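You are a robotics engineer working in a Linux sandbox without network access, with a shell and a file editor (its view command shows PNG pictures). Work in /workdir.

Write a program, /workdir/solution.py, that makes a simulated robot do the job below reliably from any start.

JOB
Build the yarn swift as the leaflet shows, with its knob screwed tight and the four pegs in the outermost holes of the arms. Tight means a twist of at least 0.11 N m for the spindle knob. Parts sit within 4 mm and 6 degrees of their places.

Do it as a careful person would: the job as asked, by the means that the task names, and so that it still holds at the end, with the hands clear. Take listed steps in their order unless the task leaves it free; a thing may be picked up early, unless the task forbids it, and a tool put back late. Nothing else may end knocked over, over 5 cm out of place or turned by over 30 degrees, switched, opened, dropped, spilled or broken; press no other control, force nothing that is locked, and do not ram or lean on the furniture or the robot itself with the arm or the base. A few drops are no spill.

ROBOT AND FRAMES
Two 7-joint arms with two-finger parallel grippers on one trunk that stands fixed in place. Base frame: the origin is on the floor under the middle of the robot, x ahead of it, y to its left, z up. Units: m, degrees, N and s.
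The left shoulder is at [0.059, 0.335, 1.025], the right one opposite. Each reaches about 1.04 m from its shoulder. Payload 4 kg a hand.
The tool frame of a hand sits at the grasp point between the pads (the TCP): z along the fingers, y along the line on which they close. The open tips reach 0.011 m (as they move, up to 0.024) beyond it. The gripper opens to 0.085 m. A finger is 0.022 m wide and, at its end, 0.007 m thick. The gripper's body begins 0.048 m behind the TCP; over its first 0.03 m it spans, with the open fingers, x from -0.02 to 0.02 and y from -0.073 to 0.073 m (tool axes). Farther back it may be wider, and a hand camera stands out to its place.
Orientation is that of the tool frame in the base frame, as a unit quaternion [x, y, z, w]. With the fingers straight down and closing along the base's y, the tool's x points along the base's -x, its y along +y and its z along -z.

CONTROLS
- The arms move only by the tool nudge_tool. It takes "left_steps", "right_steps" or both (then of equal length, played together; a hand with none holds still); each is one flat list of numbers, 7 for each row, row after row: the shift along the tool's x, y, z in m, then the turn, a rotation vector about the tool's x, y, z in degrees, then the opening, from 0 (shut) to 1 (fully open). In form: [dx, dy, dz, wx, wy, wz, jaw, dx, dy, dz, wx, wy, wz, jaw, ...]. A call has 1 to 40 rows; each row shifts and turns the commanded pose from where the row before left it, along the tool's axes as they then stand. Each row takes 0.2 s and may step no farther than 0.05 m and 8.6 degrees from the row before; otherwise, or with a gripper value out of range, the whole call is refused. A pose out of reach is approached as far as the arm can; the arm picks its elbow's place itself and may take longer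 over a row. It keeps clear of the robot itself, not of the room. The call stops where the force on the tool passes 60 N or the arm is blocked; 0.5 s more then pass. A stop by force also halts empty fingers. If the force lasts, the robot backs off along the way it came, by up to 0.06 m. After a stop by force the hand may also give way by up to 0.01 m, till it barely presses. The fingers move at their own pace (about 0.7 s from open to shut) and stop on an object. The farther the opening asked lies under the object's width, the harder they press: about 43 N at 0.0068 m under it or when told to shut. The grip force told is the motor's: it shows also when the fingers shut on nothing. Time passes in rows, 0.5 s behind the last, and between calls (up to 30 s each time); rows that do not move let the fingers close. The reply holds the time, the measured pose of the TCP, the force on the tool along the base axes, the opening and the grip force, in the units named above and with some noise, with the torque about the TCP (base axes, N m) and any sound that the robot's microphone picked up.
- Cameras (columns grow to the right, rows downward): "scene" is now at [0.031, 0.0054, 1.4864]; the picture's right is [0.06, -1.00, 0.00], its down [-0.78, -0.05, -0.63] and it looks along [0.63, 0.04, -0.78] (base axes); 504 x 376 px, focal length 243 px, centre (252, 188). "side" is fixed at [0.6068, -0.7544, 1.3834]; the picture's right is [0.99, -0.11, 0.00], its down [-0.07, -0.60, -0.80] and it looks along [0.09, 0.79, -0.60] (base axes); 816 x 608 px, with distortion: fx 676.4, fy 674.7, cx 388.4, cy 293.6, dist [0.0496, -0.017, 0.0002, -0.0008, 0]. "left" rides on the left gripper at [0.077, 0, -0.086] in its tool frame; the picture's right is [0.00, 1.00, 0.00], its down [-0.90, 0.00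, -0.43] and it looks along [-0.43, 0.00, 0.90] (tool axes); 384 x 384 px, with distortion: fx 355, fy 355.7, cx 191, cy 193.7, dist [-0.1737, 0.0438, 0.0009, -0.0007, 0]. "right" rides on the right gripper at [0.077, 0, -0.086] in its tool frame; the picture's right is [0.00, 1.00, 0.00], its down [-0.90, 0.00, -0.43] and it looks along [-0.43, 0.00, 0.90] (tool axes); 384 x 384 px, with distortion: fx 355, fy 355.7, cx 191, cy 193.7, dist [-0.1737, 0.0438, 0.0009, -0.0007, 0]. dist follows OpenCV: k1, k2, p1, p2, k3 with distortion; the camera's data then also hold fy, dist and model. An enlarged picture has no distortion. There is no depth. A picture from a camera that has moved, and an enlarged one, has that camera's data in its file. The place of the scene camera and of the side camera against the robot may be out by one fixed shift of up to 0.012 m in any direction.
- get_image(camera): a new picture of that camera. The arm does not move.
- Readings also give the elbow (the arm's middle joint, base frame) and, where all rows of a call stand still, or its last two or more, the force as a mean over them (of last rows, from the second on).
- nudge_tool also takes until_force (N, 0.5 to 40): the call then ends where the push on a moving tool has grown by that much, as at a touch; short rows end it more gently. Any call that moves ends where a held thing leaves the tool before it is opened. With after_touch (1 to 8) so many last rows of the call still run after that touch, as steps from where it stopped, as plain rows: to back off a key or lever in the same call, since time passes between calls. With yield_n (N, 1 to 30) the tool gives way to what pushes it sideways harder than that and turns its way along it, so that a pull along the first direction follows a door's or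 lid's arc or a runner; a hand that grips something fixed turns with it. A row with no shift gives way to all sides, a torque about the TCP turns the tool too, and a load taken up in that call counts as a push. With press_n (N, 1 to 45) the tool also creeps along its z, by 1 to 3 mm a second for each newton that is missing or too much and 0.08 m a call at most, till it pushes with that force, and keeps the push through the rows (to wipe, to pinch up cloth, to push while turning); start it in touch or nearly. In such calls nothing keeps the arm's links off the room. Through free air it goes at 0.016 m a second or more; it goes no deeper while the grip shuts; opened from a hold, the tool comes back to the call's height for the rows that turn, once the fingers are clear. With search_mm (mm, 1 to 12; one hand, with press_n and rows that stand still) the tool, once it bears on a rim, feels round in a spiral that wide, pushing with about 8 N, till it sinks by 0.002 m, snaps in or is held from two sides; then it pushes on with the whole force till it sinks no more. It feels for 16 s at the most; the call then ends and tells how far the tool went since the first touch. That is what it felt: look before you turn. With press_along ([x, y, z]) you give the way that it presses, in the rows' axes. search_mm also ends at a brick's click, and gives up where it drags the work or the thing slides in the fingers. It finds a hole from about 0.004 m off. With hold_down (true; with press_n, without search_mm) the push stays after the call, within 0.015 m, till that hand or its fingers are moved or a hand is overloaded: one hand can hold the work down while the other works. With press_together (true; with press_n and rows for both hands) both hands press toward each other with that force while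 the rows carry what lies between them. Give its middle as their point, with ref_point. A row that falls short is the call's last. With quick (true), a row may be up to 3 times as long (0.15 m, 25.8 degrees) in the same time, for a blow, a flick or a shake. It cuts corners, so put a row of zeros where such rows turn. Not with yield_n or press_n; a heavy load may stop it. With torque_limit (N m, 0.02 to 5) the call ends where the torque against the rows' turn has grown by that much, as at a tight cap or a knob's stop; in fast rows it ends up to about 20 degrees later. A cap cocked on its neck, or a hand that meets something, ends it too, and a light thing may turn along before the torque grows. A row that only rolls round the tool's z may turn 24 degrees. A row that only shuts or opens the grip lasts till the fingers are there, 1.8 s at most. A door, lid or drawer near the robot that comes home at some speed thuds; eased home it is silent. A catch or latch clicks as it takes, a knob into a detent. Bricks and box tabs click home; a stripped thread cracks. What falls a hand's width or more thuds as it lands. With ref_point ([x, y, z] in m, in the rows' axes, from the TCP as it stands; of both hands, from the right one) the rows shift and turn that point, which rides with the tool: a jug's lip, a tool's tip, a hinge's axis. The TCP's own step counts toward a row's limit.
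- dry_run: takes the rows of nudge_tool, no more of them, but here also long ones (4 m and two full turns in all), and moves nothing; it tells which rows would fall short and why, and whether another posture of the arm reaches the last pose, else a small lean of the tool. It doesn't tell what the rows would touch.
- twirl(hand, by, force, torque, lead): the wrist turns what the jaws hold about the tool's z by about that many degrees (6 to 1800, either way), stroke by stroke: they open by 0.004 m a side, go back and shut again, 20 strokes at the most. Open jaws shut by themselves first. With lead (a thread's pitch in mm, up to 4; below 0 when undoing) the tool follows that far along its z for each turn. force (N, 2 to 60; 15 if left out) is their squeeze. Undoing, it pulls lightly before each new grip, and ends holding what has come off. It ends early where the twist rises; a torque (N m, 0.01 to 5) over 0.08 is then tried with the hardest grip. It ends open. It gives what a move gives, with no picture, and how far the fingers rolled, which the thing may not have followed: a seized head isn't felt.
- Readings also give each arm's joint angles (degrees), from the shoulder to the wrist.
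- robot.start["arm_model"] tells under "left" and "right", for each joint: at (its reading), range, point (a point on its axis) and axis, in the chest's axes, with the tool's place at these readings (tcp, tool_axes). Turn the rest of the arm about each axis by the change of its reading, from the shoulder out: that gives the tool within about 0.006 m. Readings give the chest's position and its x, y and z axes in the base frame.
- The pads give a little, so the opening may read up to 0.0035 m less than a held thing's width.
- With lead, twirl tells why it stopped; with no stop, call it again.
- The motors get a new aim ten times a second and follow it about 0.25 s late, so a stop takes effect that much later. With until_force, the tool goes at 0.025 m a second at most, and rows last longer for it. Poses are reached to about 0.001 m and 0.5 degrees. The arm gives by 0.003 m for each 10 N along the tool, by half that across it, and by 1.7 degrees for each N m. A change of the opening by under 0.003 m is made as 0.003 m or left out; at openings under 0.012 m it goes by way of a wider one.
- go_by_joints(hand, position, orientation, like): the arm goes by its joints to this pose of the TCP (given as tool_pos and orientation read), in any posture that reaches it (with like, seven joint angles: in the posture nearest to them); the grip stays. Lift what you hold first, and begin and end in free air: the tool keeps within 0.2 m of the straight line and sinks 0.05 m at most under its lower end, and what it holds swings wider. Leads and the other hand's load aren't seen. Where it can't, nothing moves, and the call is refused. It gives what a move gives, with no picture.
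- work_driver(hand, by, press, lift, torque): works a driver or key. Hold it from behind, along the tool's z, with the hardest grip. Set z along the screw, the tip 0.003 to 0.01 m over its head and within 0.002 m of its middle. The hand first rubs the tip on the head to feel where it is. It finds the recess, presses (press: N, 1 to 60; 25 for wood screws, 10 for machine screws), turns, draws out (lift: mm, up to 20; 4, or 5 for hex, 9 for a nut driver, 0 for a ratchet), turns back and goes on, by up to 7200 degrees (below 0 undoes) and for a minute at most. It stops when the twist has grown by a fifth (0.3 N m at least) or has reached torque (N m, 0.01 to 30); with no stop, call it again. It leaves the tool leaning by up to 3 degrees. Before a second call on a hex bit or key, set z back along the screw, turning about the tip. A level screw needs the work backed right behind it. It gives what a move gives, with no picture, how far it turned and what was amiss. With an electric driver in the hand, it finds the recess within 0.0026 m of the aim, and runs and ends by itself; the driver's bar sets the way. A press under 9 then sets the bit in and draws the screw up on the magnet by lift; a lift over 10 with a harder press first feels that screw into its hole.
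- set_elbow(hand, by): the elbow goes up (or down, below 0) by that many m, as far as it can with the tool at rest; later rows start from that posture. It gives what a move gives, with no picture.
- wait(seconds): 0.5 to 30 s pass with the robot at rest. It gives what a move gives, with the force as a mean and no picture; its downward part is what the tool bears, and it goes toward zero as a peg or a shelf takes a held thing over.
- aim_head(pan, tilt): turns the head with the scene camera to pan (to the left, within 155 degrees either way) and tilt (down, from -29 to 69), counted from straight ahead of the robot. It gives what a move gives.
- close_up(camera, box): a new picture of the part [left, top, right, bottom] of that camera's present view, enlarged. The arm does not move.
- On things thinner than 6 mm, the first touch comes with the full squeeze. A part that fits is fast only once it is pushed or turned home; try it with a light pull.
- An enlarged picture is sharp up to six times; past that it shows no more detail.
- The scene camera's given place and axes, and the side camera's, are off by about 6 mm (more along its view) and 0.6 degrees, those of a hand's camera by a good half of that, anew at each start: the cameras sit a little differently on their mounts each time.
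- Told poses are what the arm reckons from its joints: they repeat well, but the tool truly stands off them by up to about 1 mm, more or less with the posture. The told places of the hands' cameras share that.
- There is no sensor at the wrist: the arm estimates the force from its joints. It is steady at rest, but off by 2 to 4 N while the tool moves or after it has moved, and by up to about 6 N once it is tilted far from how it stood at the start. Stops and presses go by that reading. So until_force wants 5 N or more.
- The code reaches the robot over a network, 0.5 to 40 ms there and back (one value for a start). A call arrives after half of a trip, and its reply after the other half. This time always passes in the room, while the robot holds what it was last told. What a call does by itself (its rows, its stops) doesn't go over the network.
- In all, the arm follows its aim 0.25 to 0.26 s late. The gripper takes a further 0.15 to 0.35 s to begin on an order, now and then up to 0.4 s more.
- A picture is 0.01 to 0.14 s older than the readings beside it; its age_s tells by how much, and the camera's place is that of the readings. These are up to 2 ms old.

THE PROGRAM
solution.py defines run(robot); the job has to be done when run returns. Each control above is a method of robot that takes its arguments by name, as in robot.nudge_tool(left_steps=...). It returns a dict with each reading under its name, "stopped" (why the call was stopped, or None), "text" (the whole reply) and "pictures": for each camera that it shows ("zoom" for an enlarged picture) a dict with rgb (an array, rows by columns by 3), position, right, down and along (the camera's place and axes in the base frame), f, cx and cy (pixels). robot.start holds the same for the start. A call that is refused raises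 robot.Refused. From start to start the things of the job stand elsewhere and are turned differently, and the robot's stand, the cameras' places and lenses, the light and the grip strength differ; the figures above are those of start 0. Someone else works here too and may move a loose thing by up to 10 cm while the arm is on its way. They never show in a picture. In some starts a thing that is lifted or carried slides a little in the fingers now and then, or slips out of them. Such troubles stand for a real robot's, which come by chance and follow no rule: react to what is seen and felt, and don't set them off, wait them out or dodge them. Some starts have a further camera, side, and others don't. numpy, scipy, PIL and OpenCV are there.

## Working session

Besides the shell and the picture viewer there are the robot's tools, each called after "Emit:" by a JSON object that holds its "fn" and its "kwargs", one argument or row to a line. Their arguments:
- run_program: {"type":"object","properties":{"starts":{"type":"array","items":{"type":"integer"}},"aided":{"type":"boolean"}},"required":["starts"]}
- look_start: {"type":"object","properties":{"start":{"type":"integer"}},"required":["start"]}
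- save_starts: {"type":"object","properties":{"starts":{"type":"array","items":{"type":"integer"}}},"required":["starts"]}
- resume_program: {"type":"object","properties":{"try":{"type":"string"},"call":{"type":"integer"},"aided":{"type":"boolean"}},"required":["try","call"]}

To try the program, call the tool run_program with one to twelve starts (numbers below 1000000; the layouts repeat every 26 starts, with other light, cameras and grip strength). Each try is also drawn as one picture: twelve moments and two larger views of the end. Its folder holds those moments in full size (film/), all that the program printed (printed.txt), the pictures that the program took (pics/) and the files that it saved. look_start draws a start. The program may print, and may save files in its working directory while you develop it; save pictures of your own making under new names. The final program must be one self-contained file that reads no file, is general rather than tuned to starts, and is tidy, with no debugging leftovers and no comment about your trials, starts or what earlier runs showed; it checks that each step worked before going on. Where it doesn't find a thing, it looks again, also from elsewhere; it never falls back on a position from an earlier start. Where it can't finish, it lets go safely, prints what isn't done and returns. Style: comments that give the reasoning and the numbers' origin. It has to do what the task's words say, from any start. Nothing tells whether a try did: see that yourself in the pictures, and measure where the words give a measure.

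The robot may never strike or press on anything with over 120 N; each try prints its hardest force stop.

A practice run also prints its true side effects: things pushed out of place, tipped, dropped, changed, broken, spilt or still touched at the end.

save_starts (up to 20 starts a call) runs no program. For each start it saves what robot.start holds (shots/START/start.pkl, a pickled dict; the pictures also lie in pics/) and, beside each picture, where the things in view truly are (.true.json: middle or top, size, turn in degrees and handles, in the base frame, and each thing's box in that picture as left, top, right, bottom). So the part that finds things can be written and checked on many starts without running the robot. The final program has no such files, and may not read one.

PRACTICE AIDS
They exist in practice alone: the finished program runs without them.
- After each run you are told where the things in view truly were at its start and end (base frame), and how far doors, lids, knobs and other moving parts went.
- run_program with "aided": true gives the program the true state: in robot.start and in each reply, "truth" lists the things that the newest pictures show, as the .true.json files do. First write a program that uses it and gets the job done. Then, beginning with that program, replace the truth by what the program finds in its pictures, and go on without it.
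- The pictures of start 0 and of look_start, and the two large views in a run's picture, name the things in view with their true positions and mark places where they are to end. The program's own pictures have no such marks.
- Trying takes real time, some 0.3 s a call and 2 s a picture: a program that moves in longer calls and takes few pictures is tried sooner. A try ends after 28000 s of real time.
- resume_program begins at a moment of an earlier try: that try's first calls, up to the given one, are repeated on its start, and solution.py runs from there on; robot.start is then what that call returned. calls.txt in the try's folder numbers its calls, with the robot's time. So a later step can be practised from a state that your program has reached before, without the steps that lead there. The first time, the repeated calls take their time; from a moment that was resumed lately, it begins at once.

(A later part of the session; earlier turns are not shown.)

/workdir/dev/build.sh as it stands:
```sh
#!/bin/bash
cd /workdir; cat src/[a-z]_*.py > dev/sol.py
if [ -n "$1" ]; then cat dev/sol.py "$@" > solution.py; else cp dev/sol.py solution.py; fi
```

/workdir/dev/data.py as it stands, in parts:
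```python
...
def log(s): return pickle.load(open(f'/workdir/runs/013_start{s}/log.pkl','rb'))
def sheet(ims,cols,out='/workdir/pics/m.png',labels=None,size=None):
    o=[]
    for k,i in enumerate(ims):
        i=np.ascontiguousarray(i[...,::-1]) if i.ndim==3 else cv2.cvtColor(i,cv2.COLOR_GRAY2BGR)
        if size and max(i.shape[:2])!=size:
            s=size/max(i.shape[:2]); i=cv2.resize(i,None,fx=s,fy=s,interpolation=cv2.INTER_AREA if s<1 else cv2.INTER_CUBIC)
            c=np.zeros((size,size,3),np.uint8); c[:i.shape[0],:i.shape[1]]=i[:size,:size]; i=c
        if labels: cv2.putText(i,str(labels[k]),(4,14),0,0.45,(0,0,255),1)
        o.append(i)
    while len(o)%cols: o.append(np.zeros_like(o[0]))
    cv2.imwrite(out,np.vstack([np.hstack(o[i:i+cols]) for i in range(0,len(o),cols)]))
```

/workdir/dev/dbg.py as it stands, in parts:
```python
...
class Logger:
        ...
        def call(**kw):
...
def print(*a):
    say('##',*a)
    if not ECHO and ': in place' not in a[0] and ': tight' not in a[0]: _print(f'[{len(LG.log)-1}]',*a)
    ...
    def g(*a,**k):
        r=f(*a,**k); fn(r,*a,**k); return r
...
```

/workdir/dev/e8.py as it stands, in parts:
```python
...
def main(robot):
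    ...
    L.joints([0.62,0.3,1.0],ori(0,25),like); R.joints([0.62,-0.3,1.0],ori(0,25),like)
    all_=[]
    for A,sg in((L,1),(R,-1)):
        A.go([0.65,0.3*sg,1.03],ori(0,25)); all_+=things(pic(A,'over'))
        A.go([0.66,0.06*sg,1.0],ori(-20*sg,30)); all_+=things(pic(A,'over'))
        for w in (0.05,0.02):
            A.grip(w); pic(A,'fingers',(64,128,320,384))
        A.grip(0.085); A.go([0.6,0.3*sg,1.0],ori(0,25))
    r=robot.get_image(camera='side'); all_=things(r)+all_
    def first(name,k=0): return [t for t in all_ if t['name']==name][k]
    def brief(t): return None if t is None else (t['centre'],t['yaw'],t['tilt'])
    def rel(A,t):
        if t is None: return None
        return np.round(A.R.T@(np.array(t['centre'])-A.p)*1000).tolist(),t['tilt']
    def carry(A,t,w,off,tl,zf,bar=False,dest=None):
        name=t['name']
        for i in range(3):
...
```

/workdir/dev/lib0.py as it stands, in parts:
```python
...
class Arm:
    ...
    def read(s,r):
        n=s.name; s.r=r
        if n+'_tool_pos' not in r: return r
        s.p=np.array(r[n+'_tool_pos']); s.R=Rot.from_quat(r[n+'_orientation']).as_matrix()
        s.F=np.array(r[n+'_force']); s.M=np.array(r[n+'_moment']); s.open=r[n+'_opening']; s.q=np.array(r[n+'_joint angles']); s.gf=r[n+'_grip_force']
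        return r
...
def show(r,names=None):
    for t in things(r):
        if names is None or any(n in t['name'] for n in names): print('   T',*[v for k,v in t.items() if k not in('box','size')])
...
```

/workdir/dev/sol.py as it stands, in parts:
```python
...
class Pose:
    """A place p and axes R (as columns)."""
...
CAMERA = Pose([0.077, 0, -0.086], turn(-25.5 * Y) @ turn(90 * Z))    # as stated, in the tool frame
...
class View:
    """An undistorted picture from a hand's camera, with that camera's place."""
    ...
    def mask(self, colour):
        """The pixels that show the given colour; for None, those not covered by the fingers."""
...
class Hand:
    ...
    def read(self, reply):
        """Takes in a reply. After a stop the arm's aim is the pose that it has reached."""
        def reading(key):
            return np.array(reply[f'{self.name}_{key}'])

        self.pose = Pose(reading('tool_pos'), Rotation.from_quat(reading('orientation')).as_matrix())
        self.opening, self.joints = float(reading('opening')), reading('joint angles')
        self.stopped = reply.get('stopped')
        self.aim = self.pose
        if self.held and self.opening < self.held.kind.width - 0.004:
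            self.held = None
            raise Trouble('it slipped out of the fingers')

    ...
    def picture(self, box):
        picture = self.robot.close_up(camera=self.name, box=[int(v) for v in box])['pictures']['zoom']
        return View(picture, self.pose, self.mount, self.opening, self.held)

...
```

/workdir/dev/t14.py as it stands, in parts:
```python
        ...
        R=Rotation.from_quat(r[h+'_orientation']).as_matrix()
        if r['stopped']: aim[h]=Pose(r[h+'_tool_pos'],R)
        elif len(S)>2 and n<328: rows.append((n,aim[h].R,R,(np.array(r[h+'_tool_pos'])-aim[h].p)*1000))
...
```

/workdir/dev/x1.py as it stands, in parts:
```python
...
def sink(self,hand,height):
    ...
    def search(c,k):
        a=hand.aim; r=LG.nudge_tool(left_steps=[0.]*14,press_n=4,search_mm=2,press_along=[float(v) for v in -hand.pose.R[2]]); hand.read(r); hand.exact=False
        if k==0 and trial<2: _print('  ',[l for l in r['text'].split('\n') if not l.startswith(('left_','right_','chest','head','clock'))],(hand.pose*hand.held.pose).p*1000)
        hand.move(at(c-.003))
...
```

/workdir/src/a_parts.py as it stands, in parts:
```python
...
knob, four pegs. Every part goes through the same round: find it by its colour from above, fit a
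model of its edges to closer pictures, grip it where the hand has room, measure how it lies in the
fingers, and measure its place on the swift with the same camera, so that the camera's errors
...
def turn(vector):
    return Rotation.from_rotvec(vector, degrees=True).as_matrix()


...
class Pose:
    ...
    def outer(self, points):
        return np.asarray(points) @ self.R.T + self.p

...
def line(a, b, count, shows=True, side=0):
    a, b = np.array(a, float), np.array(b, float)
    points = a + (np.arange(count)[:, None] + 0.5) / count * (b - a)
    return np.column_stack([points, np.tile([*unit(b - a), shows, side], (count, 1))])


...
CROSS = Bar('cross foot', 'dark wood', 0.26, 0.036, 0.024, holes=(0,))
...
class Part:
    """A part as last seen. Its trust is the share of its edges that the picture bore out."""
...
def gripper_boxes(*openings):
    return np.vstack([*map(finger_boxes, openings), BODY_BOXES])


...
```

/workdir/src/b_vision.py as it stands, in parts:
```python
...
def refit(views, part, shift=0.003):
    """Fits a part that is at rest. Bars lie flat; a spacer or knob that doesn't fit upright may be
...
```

```bash
cd /workdir && cat dev/data.py | head -40; cat > dev/show.py <<'EOF'
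# usage: show.py rundir call... -> pics/m.png ; lists calls when given a range a:b with -l
import sys,pickle,cv2,numpy as np
d=sys.argv[1]; log=pickle.load(open(f'/workdir/runs/{d}/log.pkl','rb'))
args=sys.argv[2:]; listing='-l' in args; args=[a for a in args if a!='-l']
calls=[]
for a in args:
    if ':' in a: x,y=a.split(':'); calls+=range(int(x),min(int(y)+1,len(log)))
    else: calls.append(int(a))
ims=[]
for c in calls:
    n,kw,r=log[c]
    if listing:
        h='left' if ('left_steps' in kw or kw.get('hand')=='left' or kw.get('camera')=='left') else 'right'
        print(c,n,h,f"{r.get('clock',0):.1f}",r.get(h+'_tool_pos'),r.get(h+'_opening'),r.get(h+'_force'),{k:(len(v)//7 if 'steps' in k else v) for k,v in kw.items() if k not in('hand','camera','like','orientation')},(r.get('stopped') or '')[:40],[r[k] for k in r if 'sound' in k])
    if n in('close_up','get_image'):
        for k,v in r['pictures'].items():
            im=cv2.imdecode(v['rgb'],1)[...,::-1]; im=cv2.resize(im,(384,384)).copy(); cv2.putText(im,str(c),(4,18),0,.6,(0,0,255),2); ims.append(im)
if ims:
    cols=min(4,len(ims)); ims+=[ims[0]*0]*(-len(ims)%cols)
    cv2.imwrite('/workdir/pics/m.png',np.vstack([np.hstack(ims[i:i+cols]) for i in range(0,len(ims),cols)]))
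EOF
python3 dev/show.py 020_start9 -l 156:170; python3 dev/show.py 020_start9 158 161 163 274 275 276 278 
```

```text
import pickle,numpy as np,cv2
STARTS=[1,2,5,6,8,9,11,15,18,21]
def log(s): return pickle.load(open(f'/workdir/runs/013_start{s}/log.pkl','rb'))
def sheet(ims,cols,out='/workdir/pics/m.png',labels=None,size=None):
    o=[]
    for k,i in enumerate(ims):
        i=np.ascontiguousarray(i[...,::-1]) if i.ndim==3 else cv2.cvtColor(i,cv2.COLOR_GRAY2BGR)
        if size and max(i.shape[:2])!=size:
            s=size/max(i.shape[:2]); i=cv2.resize(i,None,fx=s,fy=s,interpolation=cv2.INTER_AREA if s<1 else cv2.INTER_CUBIC)
            c=np.zeros((size,size,3),np.uint8); c[:i.shape[0],:i.shape[1]]=i[:size,:size]; i=c
        if labels: cv2.putText(i,str(labels[k]),(4,14),0,0.45,(0,0,255),1)
        o.append(i)
    while len(o)%cols: o.append(np.zeros_like(o[0]))
    cv2.imwrite(out,np.vstack([np.hstack(o[i:i+cols]) for i in range(0,len(o),cols)]))
156 nudge_tool right 233.3 [0.6799, -0.3858, 1.0297] 0.0499 [-0.2, 1.4, 1.1] {'right_steps': 21}  []
157 nudge_tool right 234.7 [0.6798, -0.3859, 1.0298] 0.0848 [-0.3, 1.4, 1.0] {'right_steps': 1}  []
158 close_up right 0.0 None None None {'box': [0, 0, 384, 384]}  []
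159 dry_run right 0.0 None None None {'right_steps': 5}  []
160 nudge_tool right 238.9 [0.7198, -0.3483, 0.8274] 0.0848 [-1.4, 1.0, 1.2] {'right_steps': 14}  []
161 close_up right 0.0 None None None {'box': [210, 203, 322, 315]}  []
162 nudge_tool right 241.3 [0.73, -0.3868, 0.8073] 0.0848 [-1.6, 2.4, 0.3] {'right_steps': 9}  []
163 close_up right 0.0 None None None {'box': [127, 201, 253, 327]}  []
164 dry_run right 0.0 None None None {'right_steps': 5}  []
165 nudge_tool right 242.9 [0.7301, -0.3868, 0.8074] 0.052 [-1.6, 2.4, 0.4] {'right_steps': 1}  []
166 nudge_tool right 244.8 [0.7298, -0.3889, 0.8074] 0.052 [-1.5, 1.6, 0.2] {'right_steps': 7}  []
167 nudge_tool right 247.3 [0.7299, -0.3885, 0.7782] 0.052 [1.4, 1.9, 2.0] {'right_steps': 10, 'until_force': 6}  []
168 close_up right 0.0 None None None {'box': [109, 196, 263, 350]}  []
169 nudge_tool right 249.2 [0.7298, -0.3887, 0.7782] 0.0312 [0.5, 1.5, 1.7] {'right_steps': 1}  []
170 nudge_tool right 250.7 [0.7296, -0.3895, 0.8181] 0.0312 [0.4, 1.6, -0.3] {'right_steps': 5}  []
```

View /workdir/pics/m.png

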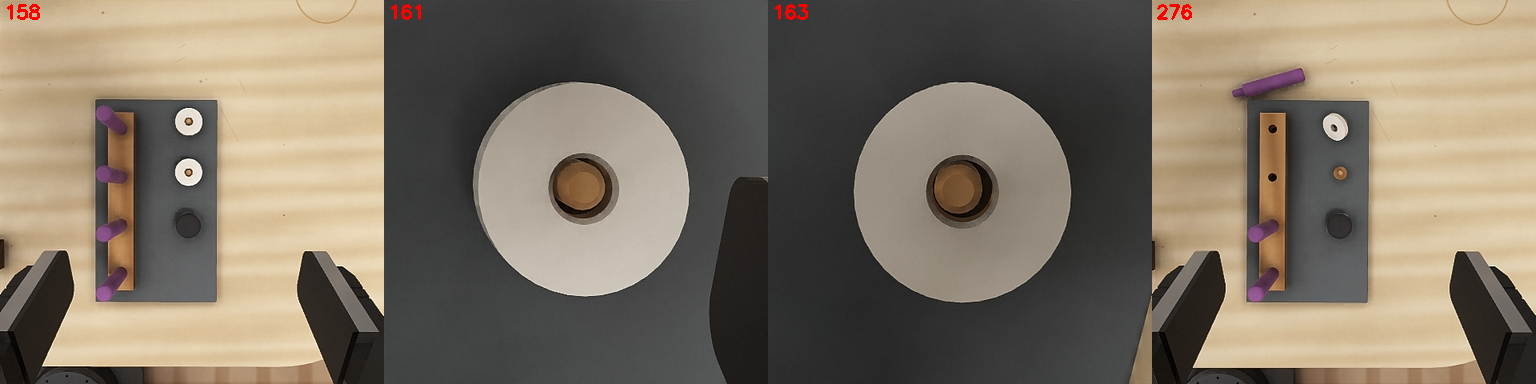

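```bash
cd /workdir && grep -n "knob: in place" runs/020_start6/detail.txt | head; awk '/knob: in place/{f=1} f' runs/020_start6/detail.txt | cut -c1-190 | grep -v "stock" | head -120
```

```text
120:[344 538s] ## knob: in place
[344 538s] ## knob: in place
[346 544s]   feel True [-0.2  0.1 -0.4] F [-0.1, -1.2, -0.4]
[347 608s]   twirl 870.0 [634.9  -9.7 859.8] 0.0448
[348 668s]   twirl 710.0 [633.5 -10.  857.7] 0.0448
[349 693s]    stop: the twist at the wrist rose to the torque asked for
[349 693s]   twirl 47.0 [633.9 -10.2 857.8] 0.0448
[358 701s]   inspect knob [633.9 -10.6 836.6] tilt 0.2 q 0.00 | err [-1.1 -1.6  0.6] tilt 0
[358 701s] ## knob: tight
[361 706s]   swift spindle foot [632.9 -10.5 753.3] tilt 0.0 q 1.00 yaw 90.7 | err [-2.1 -1.5  1.3] tilt 0 yaw 91.0 arm [632.5 -10.6 810.4] tilt 0.0 q 0.87 yaw 135.9 | err [-2.5 -0.6  1.4] t
[365 711s]   plan peg [ 614.3 -205.8  796.5] tilt 0.0 q 0.98 | err [-1.7 -0.8 -3.5] tilt 0 ('right', 0, 22, 0.036)
[370 716s]   plan peg [ 615.  -205.4  801.4] tilt 0.0 q 0.98 | err [-1.  -0.4  1.4] tilt 0 ('right', 0, 22, 0.036)
[373 724s]   feel True [ 0.  -0.2 -0.1] F [1.5, -1.8, -0.2]
[377 726s]   hold peg [ 615.  -205.3  839.7] tilt 0.3 q 0.98 | err [-1.  -0.3 -0.3] tilt 0 in hand [-7.13  0.08 33.78]
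[380 729s]   hold peg [ 708.8 -140.4  890.2] tilt 0.2 q 0.98 | err [-1.2 -0.4  0.2] tilt 0 in hand [-7.1   0.07 33.71]
[383 732s]   hold peg [708.9 -96.8 890.3] tilt 0.3 q 0.98 | err [-1.1 -0.8  0.3] tilt 0 in hand [-7.07  0.06 33.68]
[383 732s]   target arm [633.9  -9.9 812.8] tilt 0.9 q 0.72 yaw 136.0 | err [-1.1  0.1  3.8] tilt 180 yaw 46.0
[386 737s]   feel True [0.6 0.3 0.2] F [0.2, -0.1, 1.3]
[387 737s]   hold peg [ 745.7 -117.4  865.3] tilt 0.4 q 0.97 | err [-1.3 -0.4  0.3] tilt 0 in hand [-7.09  0.03 33.72]
[389 738s]   feel True [-0.5  0.  -0.4] F [0.4, -0.9, 0.8]
[390 738s]   hold peg [ 744.6 -117.8  856.9] tilt 0.3 q 0.95 | err [-1.4 -0.8  0.9] tilt 0 in hand [-6.96  0.03 33.53]
[397 745s]   inspect peg [ 744.5 -117.7  856.3] tilt 0.2 q 0.99 | err [-1.5 -0.7  0.3] tilt 0
[397 745s] ## peg: in place
[401 750s]   plan peg [ 671.5 -205.4  796.7] tilt 0.0 q 0.75 | err [-1.5 -0.4 -3.3] tilt 0 ('right', 0, 22, 0.036)
[406 756s]   plan peg [ 672.1 -205.4  801.2] tilt 0.0 q 0.75 | err [-0.9 -0.4  1.2] tilt 0 ('right', 0, 22, 0.036)
[409 763s]   feel True [-0.1 -0.3 -0.2] F [1.0, -1.3, 1.1]
[413 766s]   hold peg [ 672.  -205.4  840.4] tilt 0.6 q 0.95 | err [-1.  -0.4  0.4] tilt 1 in hand [-6.93  0.09 33.66]
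[416 770s]   hold peg [484.9  73.6 890.9] tilt 0.1 q 0.92 | err [-0.1 -1.4  0.9] tilt 0 in hand [-6.66  0.09 33.31]
[419 772s]   hold peg [485.2 117.9 890.9] tilt 0.0 q 0.91 | err [-0.8 -1.1  0.9] tilt 0 in hand [-6.43  0.09 33.02]
[419 772s]   target arm [634.4 -10.5 811.4] tilt 0.8 q 0.76 yaw 135.9 | err [-0.6 -1.5  2.4] tilt 0 yaw -44.0
[422 777s]   feel True [ 0.  -0.4  0.4] F [0.5, -0.4, 1.0]
[423 777s]   hold peg [523.5  96.7 864.5] tilt 0.1 q 0.95 | err [-0.5 -1.3  1.5] tilt 0 in hand [-6.33  0.06 32.91]
[425 779s]   feel True [ 0.5  0.  -0.1] F [0.8, 0.2, 0.9]
[426 779s]   hold peg [524.1  97.1 856.4] tilt 0.2 q 0.95 | err [ 0.1 -0.9  1.4] tilt 0 in hand [-6.07  0.07 32.57]
[433 786s]   inspect peg [523.5  97.2 855.7] tilt 0.3 q 0.89 | err [-0.5 -0.8 -0.3] tilt 0
[433 786s] ## peg: in place
[437 792s]   plan peg [ 727.6 -205.4  798.5] tilt 0.0 q 0.93 | err [-2.4 -0.4 -1.5] tilt 0 ('right', 0, 34, 0.036)
[442 798s]   plan peg [ 728.4 -205.5  801.4] tilt 0.0 q 0.93 | err [-1.6 -0.5  1.4] tilt 0 ('right', 0, 34, 0.036)
[445 805s]   feel True [0.3 0.1 0. ] F [-0.2, 0.4, 1.3]
[449 808s]   hold peg [ 728.7 -205.3  840.7] tilt 0.3 q 0.99 | err [-1.3 -0.3  0.7] tilt 0 in hand [-12.51  -0.08  30.28]
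[452 812s]   hold peg [721.1  65.  889.7] tilt 0.1 q 0.97 | err [-0.9 -1.   0.7] tilt 0 in hand [-12.44  -0.08  30.2 ]
[455 814s]   hold peg [699.8 103.3 890.8] tilt 0.1 q 0.97 | err [-0.2 -0.7  0.8] tilt 0 in hand [-12.41  -0.07  30.17]
[455 814s]   target arm [633.6 -10.6 808.8] tilt 0.8 q 0.75 yaw -134.4 | err [-1.4 -1.6 -0.2] tilt 0 yaw -44.0
[458 819s]   feel True [0.  0.5 0.2] F [-0.4, -1.0, 0.5]
[459 819s]   hold peg [741.7 100.7 866.4] tilt 0.1 q 0.97 | err [-1.3 -1.3  1.4] tilt 0 in hand [-12.31  -0.06  30.08]
[461 821s]   feel True [ 0.5 -0.3  0.2] F [1.0, 0.7, 2.4]
[462 821s]   hold peg [742.2  99.9 858.4] tilt 0.1 q 0.96 | err [-0.8 -1.1  1.4] tilt 0 in hand [-12.26  -0.05  30.02]
[469 828s]   inspect peg [741.8  99.7 856.6] tilt 0.4 q 1.00 | err [-1.2 -1.3  0.6] tilt 0
[469 828s] ## peg: in place
[473 834s]   plan peg [ 785.3 -206.1  798.3] tilt 0.0 q 1.00 | err [-1.7 -0.1 -1.7] tilt 0 ('right', 15, 22, 0.036)
[476 840s]    SOUND thud
[478 840s]   plan peg [ 785.7 -206.3  801.7] tilt 0.0 q 1.00 | err [-1.3 -0.3  1.7] tilt 0 ('right', 15, 22, 0.036)
[481 847s]   feel True [ 0.   0.1 -0.4] F [0.5, -0.5, 0.5]
[485 850s]   hold peg [ 786.  -206.7  841.1] tilt 0.4 q 0.95 | err [-1.  -0.7  0.1] tilt 0 in hand [-6.83 -0.01 33.22]
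[488 854s]   hold peg [ 489.9 -142.8  889.8] tilt 0.0 q 0.97 | err [-1.1 -0.8 -0.2] tilt 0 in hand [-6.84 -0.01 33.19]
[491 856s]   hold peg [489.7 -98.5 889.5] tilt 0.0 q 0.95 | err [-1.3 -0.5 -0.5] tilt 0 in hand [-6.86 -0.01 33.21]
[491 856s]   target arm [632.4 -10.2 809.2] tilt 0.0 q 0.74 yaw -137.8 | err [-1.6 -0.2  0.2] tilt 0 yaw -47.0
[494 860s]   feel True [-0.2 -0.1  0.1] F [0.4, 0.5, 1.5]
[495 860s]   hold peg [ 517.2 -114.   864.8] tilt 0.3 q 0.95 | err [-0.8 -1.   0.8] tilt 0 in hand [-6.16  0.01 32.34]
[497 862s]   feel True [ 0.2  0.2 -0.1] F [-0.3, -0.9, 0.9]
[498 862s]   hold peg [ 517.6 -113.7  855.7] tilt 0.3 q 0.97 | err [-1.4 -0.7  1.7] tilt 0 in hand [-6.13 -0.   32.3 ]
[505 870s]   inspect peg [ 516.8 -114.1  853.4] tilt 0.5 q 0.83 | err [-1.2 -1.1 -0.6] tilt 1
[505 870s] ## peg: in place
```

```bash
cd /workdir && awk '/knob: in place/{f=1} f' runs/020_start0/detail.txt | cut -c1-170 | grep -v "stock\|plan\|feel True" | head -70; awk -F'[][ ]' '$2>=85 && $2<=135' runs/020_start0/detail.txt | cut -c1-200
```

```text
[397 589s] ## knob: in place
[400 658s]   twirl 870.0 [633.8 -28.  860.9] 0.045
[401 718s]   twirl 720.0 [632.9 -27.4 860.5] 0.045
[402 741s]    stop: the twist at the wrist rose to the torque asked for
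[402 741s]   twirl 21.0 [631.6 -24.9 861.4] 0.0443
[411 750s]   inspect knob [631.2 -24.8 836.5] tilt 0.3 q 1.00 | err [0.2 0.2 0.5] tilt 0
[411 750s] ## knob: tight
[414 757s]   swift spindle foot [631.2 -25.  753.1] tilt 0.0 q 0.94 yaw 83.5 | err [0.2 0.  1.1] tilt 0 yaw -96.0 arm [631.  -24.9 810. ] tilt 0.0 q 0.89 yaw 130.0 | err 
[430 777s]   hold peg [ 614.7 -255.3  841.7] tilt 0.5 q 0.95 | err [-0.3 -0.3  0.7] tilt 0 in hand [-6.52  0.07 31.77]
[433 780s]   hold peg [ 695.8 -165.1  890.1] tilt 0.1 q 1.00 | err [-0.2 -0.1  1.1] tilt 0 in hand [-6.64  0.05 31.91]
[436 782s]   hold peg [ 695.8 -122.   889.4] tilt 0.1 q 0.99 | err [-0.2  0.   0.4] tilt 0 in hand [-6.68  0.05 31.97]
[436 782s]   target arm [631.1 -24.7 811.7] tilt 0.6 q 0.74 yaw 130.0 | err [0.1 0.3 2.7] tilt 0 yaw -50.0
[440 787s]   hold peg [ 730.6 -144.2  864.9] tilt 0.2 q 0.97 | err [-0.4 -0.2  0.9] tilt 0 in hand [-6.66  0.02 31.95]
[443 788s]   hold peg [ 730.9 -144.2  857. ] tilt 0.2 q 0.93 | err [-0.1 -0.2  1. ] tilt 0 in hand [-6.5   0.02 31.72]
[450 795s]   inspect peg [ 730.6 -144.2  856.6] tilt 0.2 q 1.00 | err [-0.4 -0.2  1.6] tilt 0
[450 795s] ## peg: in place
[466 816s]   hold peg [ 672.1 -255.2  841.1] tilt 0.4 q 0.93 | err [ 0.1 -0.2  1.1] tilt 0 in hand [-6.51  0.08 31.95]
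[469 820s]   hold peg [495.8  72.2 890.4] tilt 0.3 q 0.90 | err [-0.2  0.2  1.4] tilt 0 in hand [-6.4   0.04 31.8 ]
[472 822s]   hold peg [496.2 115.9 890. ] tilt 0.3 q 0.92 | err [ 0.2 -0.1  1. ] tilt 0 in hand [-6.3   0.03 31.67]
[472 822s]   target arm [631.4 -24.7 809.7] tilt 0.2 q 0.82 yaw 130.0 | err [0.4 0.3 0.7] tilt 0 yaw -50.0
[476 827s]   hold peg [532.1  93.3 866.3] tilt 0.9 q 0.95 | err [ 0.1 -0.7  1.3] tilt 1 in hand [-6.28 -0.05 31.29]
[479 829s]   hold peg [532.3  93.2 858.2] tilt 0.9 q 0.95 | err [ 0.3 -0.8  2.2] tilt 1 in hand [-6.11 -0.04 31.05]
[486 835s]   inspect peg [531.6  93.9 857.6] tilt 0.1 q 1.00 | err [-0.4 -0.1  1.6] tilt 0
[486 835s] ## peg: in place
[502 857s]   hold peg [ 728.4 -255.9  840.6] tilt 0.1 q 0.97 | err [-0.6 -0.9  0.6] tilt 0 in hand [-13.27   0.18  30.32]
[505 862s]   hold peg [719.7  46.4 889.5] tilt 0.4 q 0.97 | err [-0.3 -0.6  0.5] tilt 0 in hand [-13.14   0.13  30.28]
[508 864s]   hold peg [708.7  88.3 889.5] tilt 0.4 q 0.99 | err [-0.3 -0.7  0.5] tilt 0 in hand [-13.14   0.13  30.28]
[508 864s]   target arm [630. -26. 807.] tilt 1.4 q 0.76 yaw -140.7 | err [-0. -0. -2.] tilt 0 yaw -51.0
[512 868s]   hold peg [750.   71.8 865.9] tilt 0.2 q 0.97 | err [ 0.  -0.2  0.9] tilt 0 in hand [-13.04   0.09  30.2 ]
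[518 874s]   hold peg [749.5  72.7 865.8] tilt 0.2 q 1.00 | err [ 0.5 -0.3  0.8] tilt 0 in hand [-13.02   0.06  30.17]
[521 876s]   hold peg [749.5  72.5 857.5] tilt 0.2 q 1.00 | err [ 0.5 -0.5  0.5] tilt 0 in hand [-12.93   0.04  30.06]
[528 883s]   inspect peg [749.   72.9 856.5] tilt 0.1 q 1.00 | err [ 0.  -0.1  1.5] tilt 0
[528 883s] ## peg: in place
[544 904s]   hold peg [ 785.8 -256.   840.6] tilt 0.3 q 0.97 | err [-0.2 -1.   0.6] tilt 0 in hand [-6.57 -0.03 32.19]
[547 908s]   hold peg [ 476.4 -146.8  889.7] tilt 0.2 q 0.92 | err [0.4 0.2 0.7] tilt 0 in hand [-6.46 -0.03 32.06]
[550 910s]   hold peg [ 477.1 -102.8  890.3] tilt 0.2 q 0.91 | err [0.1 0.2 1.3] tilt 0 in hand [-6.41 -0.03 31.98]
[550 910s]   target arm [630.4 -25.5 809.5] tilt 0.4 q 0.75 yaw -140.3 | err [0.4 0.5 0.5] tilt 0 yaw -51.0
[554 915s]   hold peg [ 511.2 -124.6  866.7] tilt 0.3 q 0.97 | err [ 0.2 -0.6  1.7] tilt 0 in hand [-6.13 -0.02 31.62]
[557 917s]   hold peg [ 511.3 -125.1  857.2] tilt 0.3 q 0.97 | err [ 0.3 -0.1  1.2] tilt 0 in hand [-6.07 -0.02 31.51]
[564 924s]   inspect peg [ 510.5 -124.8  856.5] tilt 0.2 q 0.99 | err [-0.5  0.2  0.5] tilt 0
[564 924s] ## peg: in place
[88 128s]   hold cross foot [689.9 225.2 796.3] tilt 0.3 q 0.87 yaw 1.6 | err [-0.1  0.2 -0.7] tilt 0 yaw 1.0 in hand [32.74  0.06 33.44]
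[91 132s]   hold cross foot [635.1 -67.  868.5] tilt 0.2 q 0.78 yaw 0.1 | err [ 0.1  1.  -0.5] tilt 0 yaw 0.0 in hand [32.5   0.07 32.9 ]
[94 134s]   hold cross foot [635.2   5.  868.8] tilt 0.2 q 0.75 yaw 0.1 | err [ 0.2  1.  -0.2] tilt 0 yaw 0.0 in hand [32.51  0.09 32.85]
[94 134s]   target tip [635.3 -29.4 838. ] tilt 0.0 q 0.85 | err [0.3 0.6 0. ] tilt 0
[97 140s]   feel True [ 0.1  0.1 -0.1] F [-1.5, -2.1, 0.4]
[98 140s]   hold cross foot [636.  -29.8 830.4] tilt 0.3 q 0.75 yaw 0.1 | err [ 0.   0.2 -0.6] tilt 0 yaw 0.0 in hand [32.83  0.1  33.24]
[99 142s]    stop: stopped in row 5 (left hand): the force on the tool changed by as much
[99 142s]   feel False [ 0.4 -0.1 70.2] F [-0.5, -2.4, 1.3]
[100 142s]   hold cross foot [636.2 -29.9 823.3] tilt 0.4 q 0.76 yaw 0.2 | err [ 0.2  1.1 -0.7] tilt 0 yaw 0.0 in hand [32.66  0.12 32.92]
[101 153s]   search [-0.0011, 0.0019, -0.0706]
[102 153s] ## cross foot: it does not lie in the fingers as it should
[102 153s]   free seat [625. 450. 752.]
[106 162s]   hold cross foot [624.2 450.1 781.6] tilt 0.2 q 0.74 yaw 0.2 | err [-0.8  1.1 -0.4] tilt 0 yaw 0.0 in hand [32.94  0.11 32.79]
[108 165s]   feel True [0.2 0.4 0.6] F [0.0, 0.2, 1.6]
[115 178s]   swift spindle foot [632.6 -29.4 752. ] tilt 0.0 q 0.94 yaw 89.9 | err [-0.4 -0.4  0. ] tilt 0 yaw -90.0
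[121 190s]   inspect cross foot [634.  -28.2 754.4] tilt 0.0 q 0.00 yaw -179.8 | err [   9.  -478.2    2.4] tilt 0 yaw 0.0
[127 196s]   stock crov624,452 armv685,360 arm687,294 spa535,-325 was794,-335 was734,-335 kno672,-338 peg614,-257 peg729,-256 peg786,-256 peg672,-256
[128 196s]   plan cross foot [623.9 451.5 750.2] tilt 0.0 q 0.78 yaw -0.0 | err [-1.1  1.5 -1.8] tilt 0 yaw 0.0 ('left', 0, 22, 0.056)
[132 204s] ## cross foot: it is no longer where it was
```

```bash
cd /workdir && python3 dev/show.py 020_start6 355 357 358 && cp pics/m.png pics/m1.png && python3 dev/show.py 020_start0 102 127 126 125 124 130 131 132 && cp pics/m.png pics/m2.png && python3 dev/show.py 020_start0 -l 122:133 | cut -c1-150 && python3 -c "
import cv2,numpy as np
a=cv2.imread('pics/m1.png');b=cv2.imread('pics/m2.png')
w=max(a.shape[1],b.shape[1]);f=lambda i:np.pad(i,((0,0),(0,w-i.shape[1]),(0,0)))
cv2.imwrite('pics/m.png',np.vstack([f(a),f(b)]))"
```

```text
122 nudge_tool left 194.7 [0.591, 0.361, 1.03] 0.0521 [-0.2, -0.7, 1.3] {'left_steps': 20}  []
123 nudge_tool left 196.1 [0.5909, 0.361, 1.03] 0.0853 [-0.2, -0.7, 1.2] {'left_steps': 1}  []
124 close_up left 0.0 None None None {'box': [0, 0, 384, 384]}  []
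125 close_up left 0.0 None None None {'box': [64, 144, 158, 238]}  []
126 close_up left 0.0 None None None {'box': [146, 90, 240, 184]}  []
127 close_up left 0.0 None None None {'box': [206, 90, 299, 183]}  []
128 dry_run left 0.0 None None None {'left_steps': 5}  []
129 nudge_tool left 202.2 [0.5808, 0.4117, 0.8277] 0.0853 [0.2, -0.8, 1.7] {'left_steps': 13}  []
130 close_up left 0.0 None None None {'box': [0, 0, 384, 384]}  []
131 nudge_tool left 204.4 [0.5806, 0.4515, 0.7968] 0.0853 [-0.8, -0.2, 0.3] {'left_steps': 8}  []
132 close_up left 0.0 None None None {'box': [0, 0, 384, 384]}  []
133 nudge_tool left 207.0 [0.581, 0.4519, 0.94] 0.0853 [1.6, -0.2, 1.1] {'left_steps': 10}  []
```

View /workdir/pics/m.png

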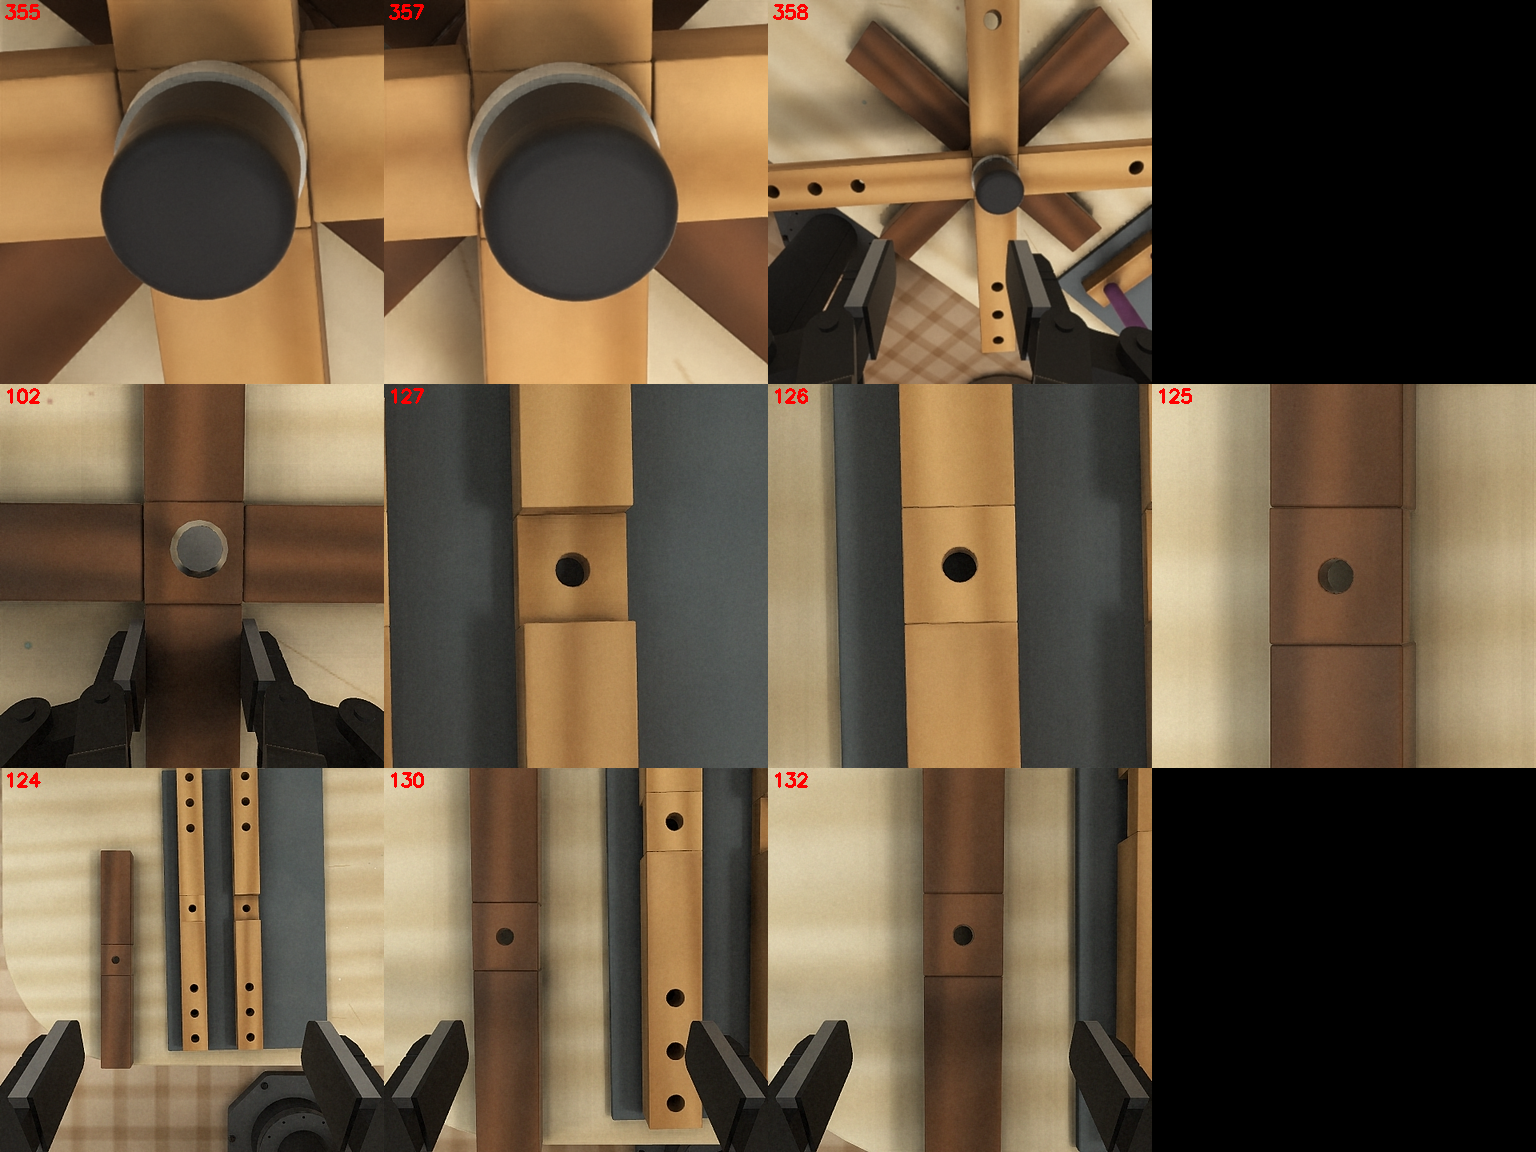

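```bash
cd /workdir && dev/build.sh && cat > dev/u1.py <<'EOF'
import sys; sys.path.insert(0,'/workdir/dev')
from sol import *
import pickle
np.set_printoptions(precision=2,suppress=True,linewidth=170)
def load(d): return pickle.load(open(f'/workdir/runs/{d}/log.pkl','rb'))
def view_at(log,c,mount=None):
    n,kw,r=log[c]; h=kw['camera']; p=dict(r['pictures']['zoom']); p['rgb']=cv2.imdecode(p['rgb'],1)
    k=c
    while h+'_tool_pos' not in log[k][2]: k-=1
    q=log[k][2]; pose=Pose(q[h+'_tool_pos'],Rotation.from_quat(q[h+'_orientation']).as_matrix())
    return View(p,pose,mount or CAMERA,q[h+'_opening'])
if __name__=='__main__':
    log=load('020_start0')
    print(log[0][2]['arm_model']['left']['range'], log[0][2]['arm_model']['right']['range'])
    # pad/finger brightness across full pictures
    for d in('020_start0','020_start6'):
        log=load(d); out=[]
        for c,(n,kw,r) in enumerate(log):
            if n=='close_up' and kw['box']==[0,0,384,384] and kw['camera']=='right':
                v=view_at(log,c); v.mask(None); r_,g,b=np.log(v.rgb+4).transpose(2,0,1); t=np.dstack([g,r_-g,b-g])
                out.append((c,round(float(v.camera.p[2]),2),np.median(t[v.free&(g>np.median(g[v.free]))],0)))
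        for o in out[::3]: print(*o,end=' | ')
        print()
    log=load('020_start0'); print([l for l in open('/workdir/runs/020_start0/detail.txt') if 'mount' in l])
EOF
python3 dev/u1.py
```

```text
[[-175.0, 175.0], [-126.0, 126.0], [-175.0, 175.0], [2.0, 145.0], [-175.0, 175.0], [-117.0, 117.0], [-175.0, 175.0]] [[-175.0, 175.0], [-126.0, 126.0], [-175.0, 175.0], [2.0, 145.0], [-175.0, 175.0], [-117.0, 117.0], [-175.0, 175.0]]
30 1.14 [ 5.34  0.08 -0.2 ] | 42 1.14 [ 5.32  0.08 -0.2 ] | 58 0.91 [ 5.32  0.08 -0.21] | 137 1.14 [ 5.32  0.07 -0.2 ] | 215 1.14 [ 5.34  0.08 -0.2 ] | 361 1.03 [ 5.29  0.09 -0.22] | 411 1.02 [ 5.22  0.1  -0.24] | 450 1.08 [ 5.23  0.09 -0.22] | 489 1.14 [ 5.32  0.08 -0.21] | 564 1.08 [ 5.1   0.1  -0.23] | 
30 1.14 [ 5.24  0.09 -0.21] | 42 1.14 [ 5.34  0.09 -0.21] | 125 1.14 [ 5.36  0.09 -0.21] | 276 1.14 [ 5.37  0.09 -0.2 ] | 344 1.03 [ 5.08  0.12 -0.25] | 364 1.14 [ 5.39  0.1  -0.21] | 433 1.09 [ 5.25  0.11 -0.23] | 472 1.14 [ 5.28  0.09 -0.21] | 
['[8 22s]   mount True [ 2.2  -1.69 -0.81]\n', '[14 28s]   mount True [-0.26  0.17 -3.59]\n']
```

```bash
cd /workdir && cat > dev/u2.py <<'EOF'
from u1 import *
log=load('020_start0'); m=Pose(CAMERA.p+np.array([2.2,-1.69,-0.81])/1000,CAMERA.R)
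a,b=view_at(log,130,m),view_at(log,132,m)
p=Part(CROSS,Pose([.6239,.4515,.7502],turn(180*X)))
r=refit([a],p); print(r.pose.p*1000,r.yaw,r.trust)
r2=refit([b],r); print(r2.pose.p*1000,r2.yaw,r2.trust)
r3=refit([b,a],r); print(r3.pose.p*1000,r3.yaw,r3.trust)
print([ (t['centre'],t['yaw']) for t in log[132][2]['truth'] if t['name']=='cross foot'] if not isinstance(log[132][2]['truth'],dict) else [(t['centre'],t['yaw']) for t in log[132][2]['truth']['things'] if t['name']=='cross foot'])
# overlay gripper boxes on the side picture at the start
s=log[0][2]; p=s['pictures']['side']; im=cv2.imdecode(p['rgb'],1)[...,::-1].copy()
K=np.array([[p['f'],0,p['cx']],[0,p.get('fy',p['f']),p['cy']],[0,0,1.]]); R=np.array([p['right'],p['down'],p['along']])
im=cv2.resize(im,None,fx=2,fy=2,interpolation=cv2.INTER_CUBIC)
for h in('left','right'):
    pose=Pose(s[h+'_tool_pos'],Rotation.from_quat(s[h+'_orientation']).as_matrix())
    for lo,hi in gripper_boxes(0.085):
        cs=np.array(list(itertools.product(*zip(lo,hi)))); q=(pose.outer(cs)-p['position'])@R.T
        uv=cv2.projectPoints(q,np.zeros(3),np.zeros(3),K,np.array(p['dist'],float))[0][:,0]*2
        for i in range(8):
            for j in(1,2,4):
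                if not i&j: cv2.line(im,tuple(uv[i].astype(int)),tuple(uv[i|j].astype(int)),(0,0,255),1)
cv2.imwrite('/workdir/pics/m.png',im[:900,200:1100])
EOF
cd dev && python3 u2.py
```

```text
[624.94 455.3  738.91] -0.20134205721210696 0.8136645962732919
[624.97 450.99 750.76] -0.1462337122905419 0.8266666666666667
[625.   451.13 751.97] -0.17110596858720667 0.8529411764705882
[([0.625, 0.45, 0.752], 0.0)]Traceback (most recent call last):
  File "/workdir/dev/u2.py", line 10, in <module>
    s=log[0][2]; p=s['pictures']['side']; im=cv2.imdecode(p['rgb'],1)[...,::-1].copy()
                                             ~~~~~~~~~~~~^^^^^^^^^^^^
cv2.error: OpenCV(4.12.0) /io/opencv/modules/imgcodecs/src/loadsave.cpp:1268: error: (-215:Assertion failed) buf.checkVector(1, CV_8U) > 0 in function 'imdecode_'
```

View /workdir/pics/m.png

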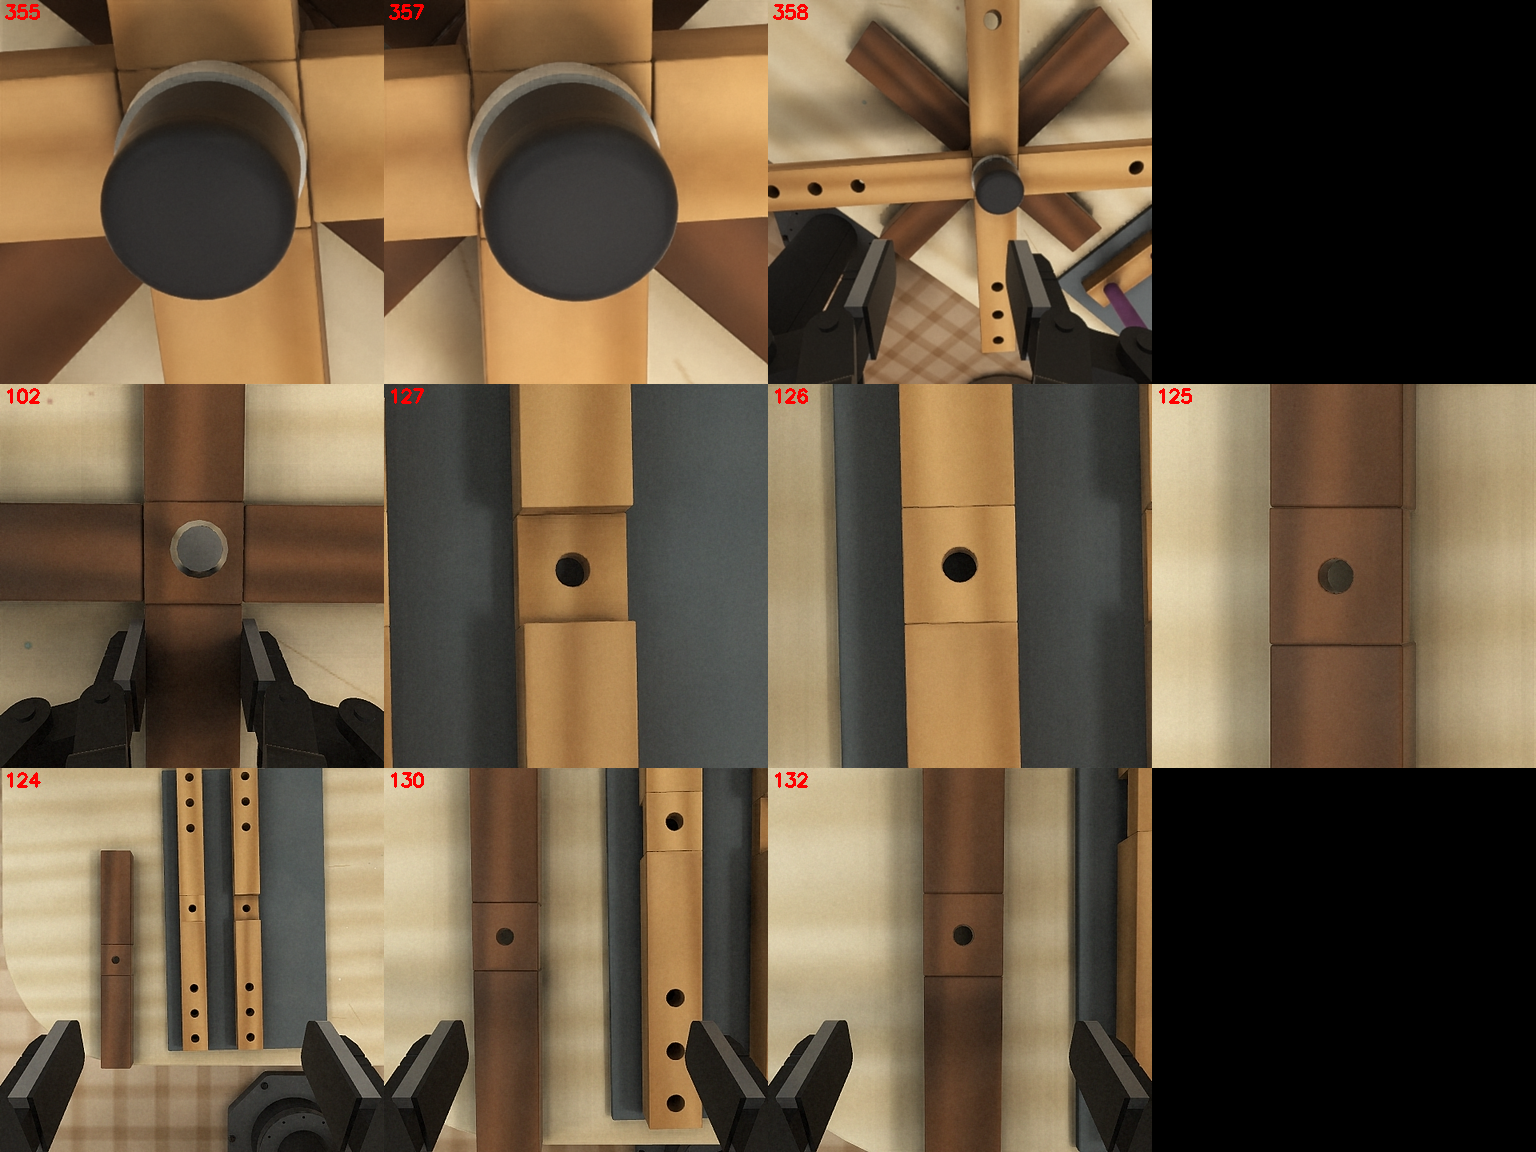

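```bash
cd /workdir/dev && sed -i "s/im=cv2.imdecode(p\['rgb'\],1)\[...,::-1\].copy()/im=p['rgb'][...,::-1].copy()/; s/im\[:900,200:1100\]/im[:700,100:1000]/" u2.py && python3 u2.py | tail -1
```

```text
[([0.625, 0.45, 0.752], 0.0)]
```

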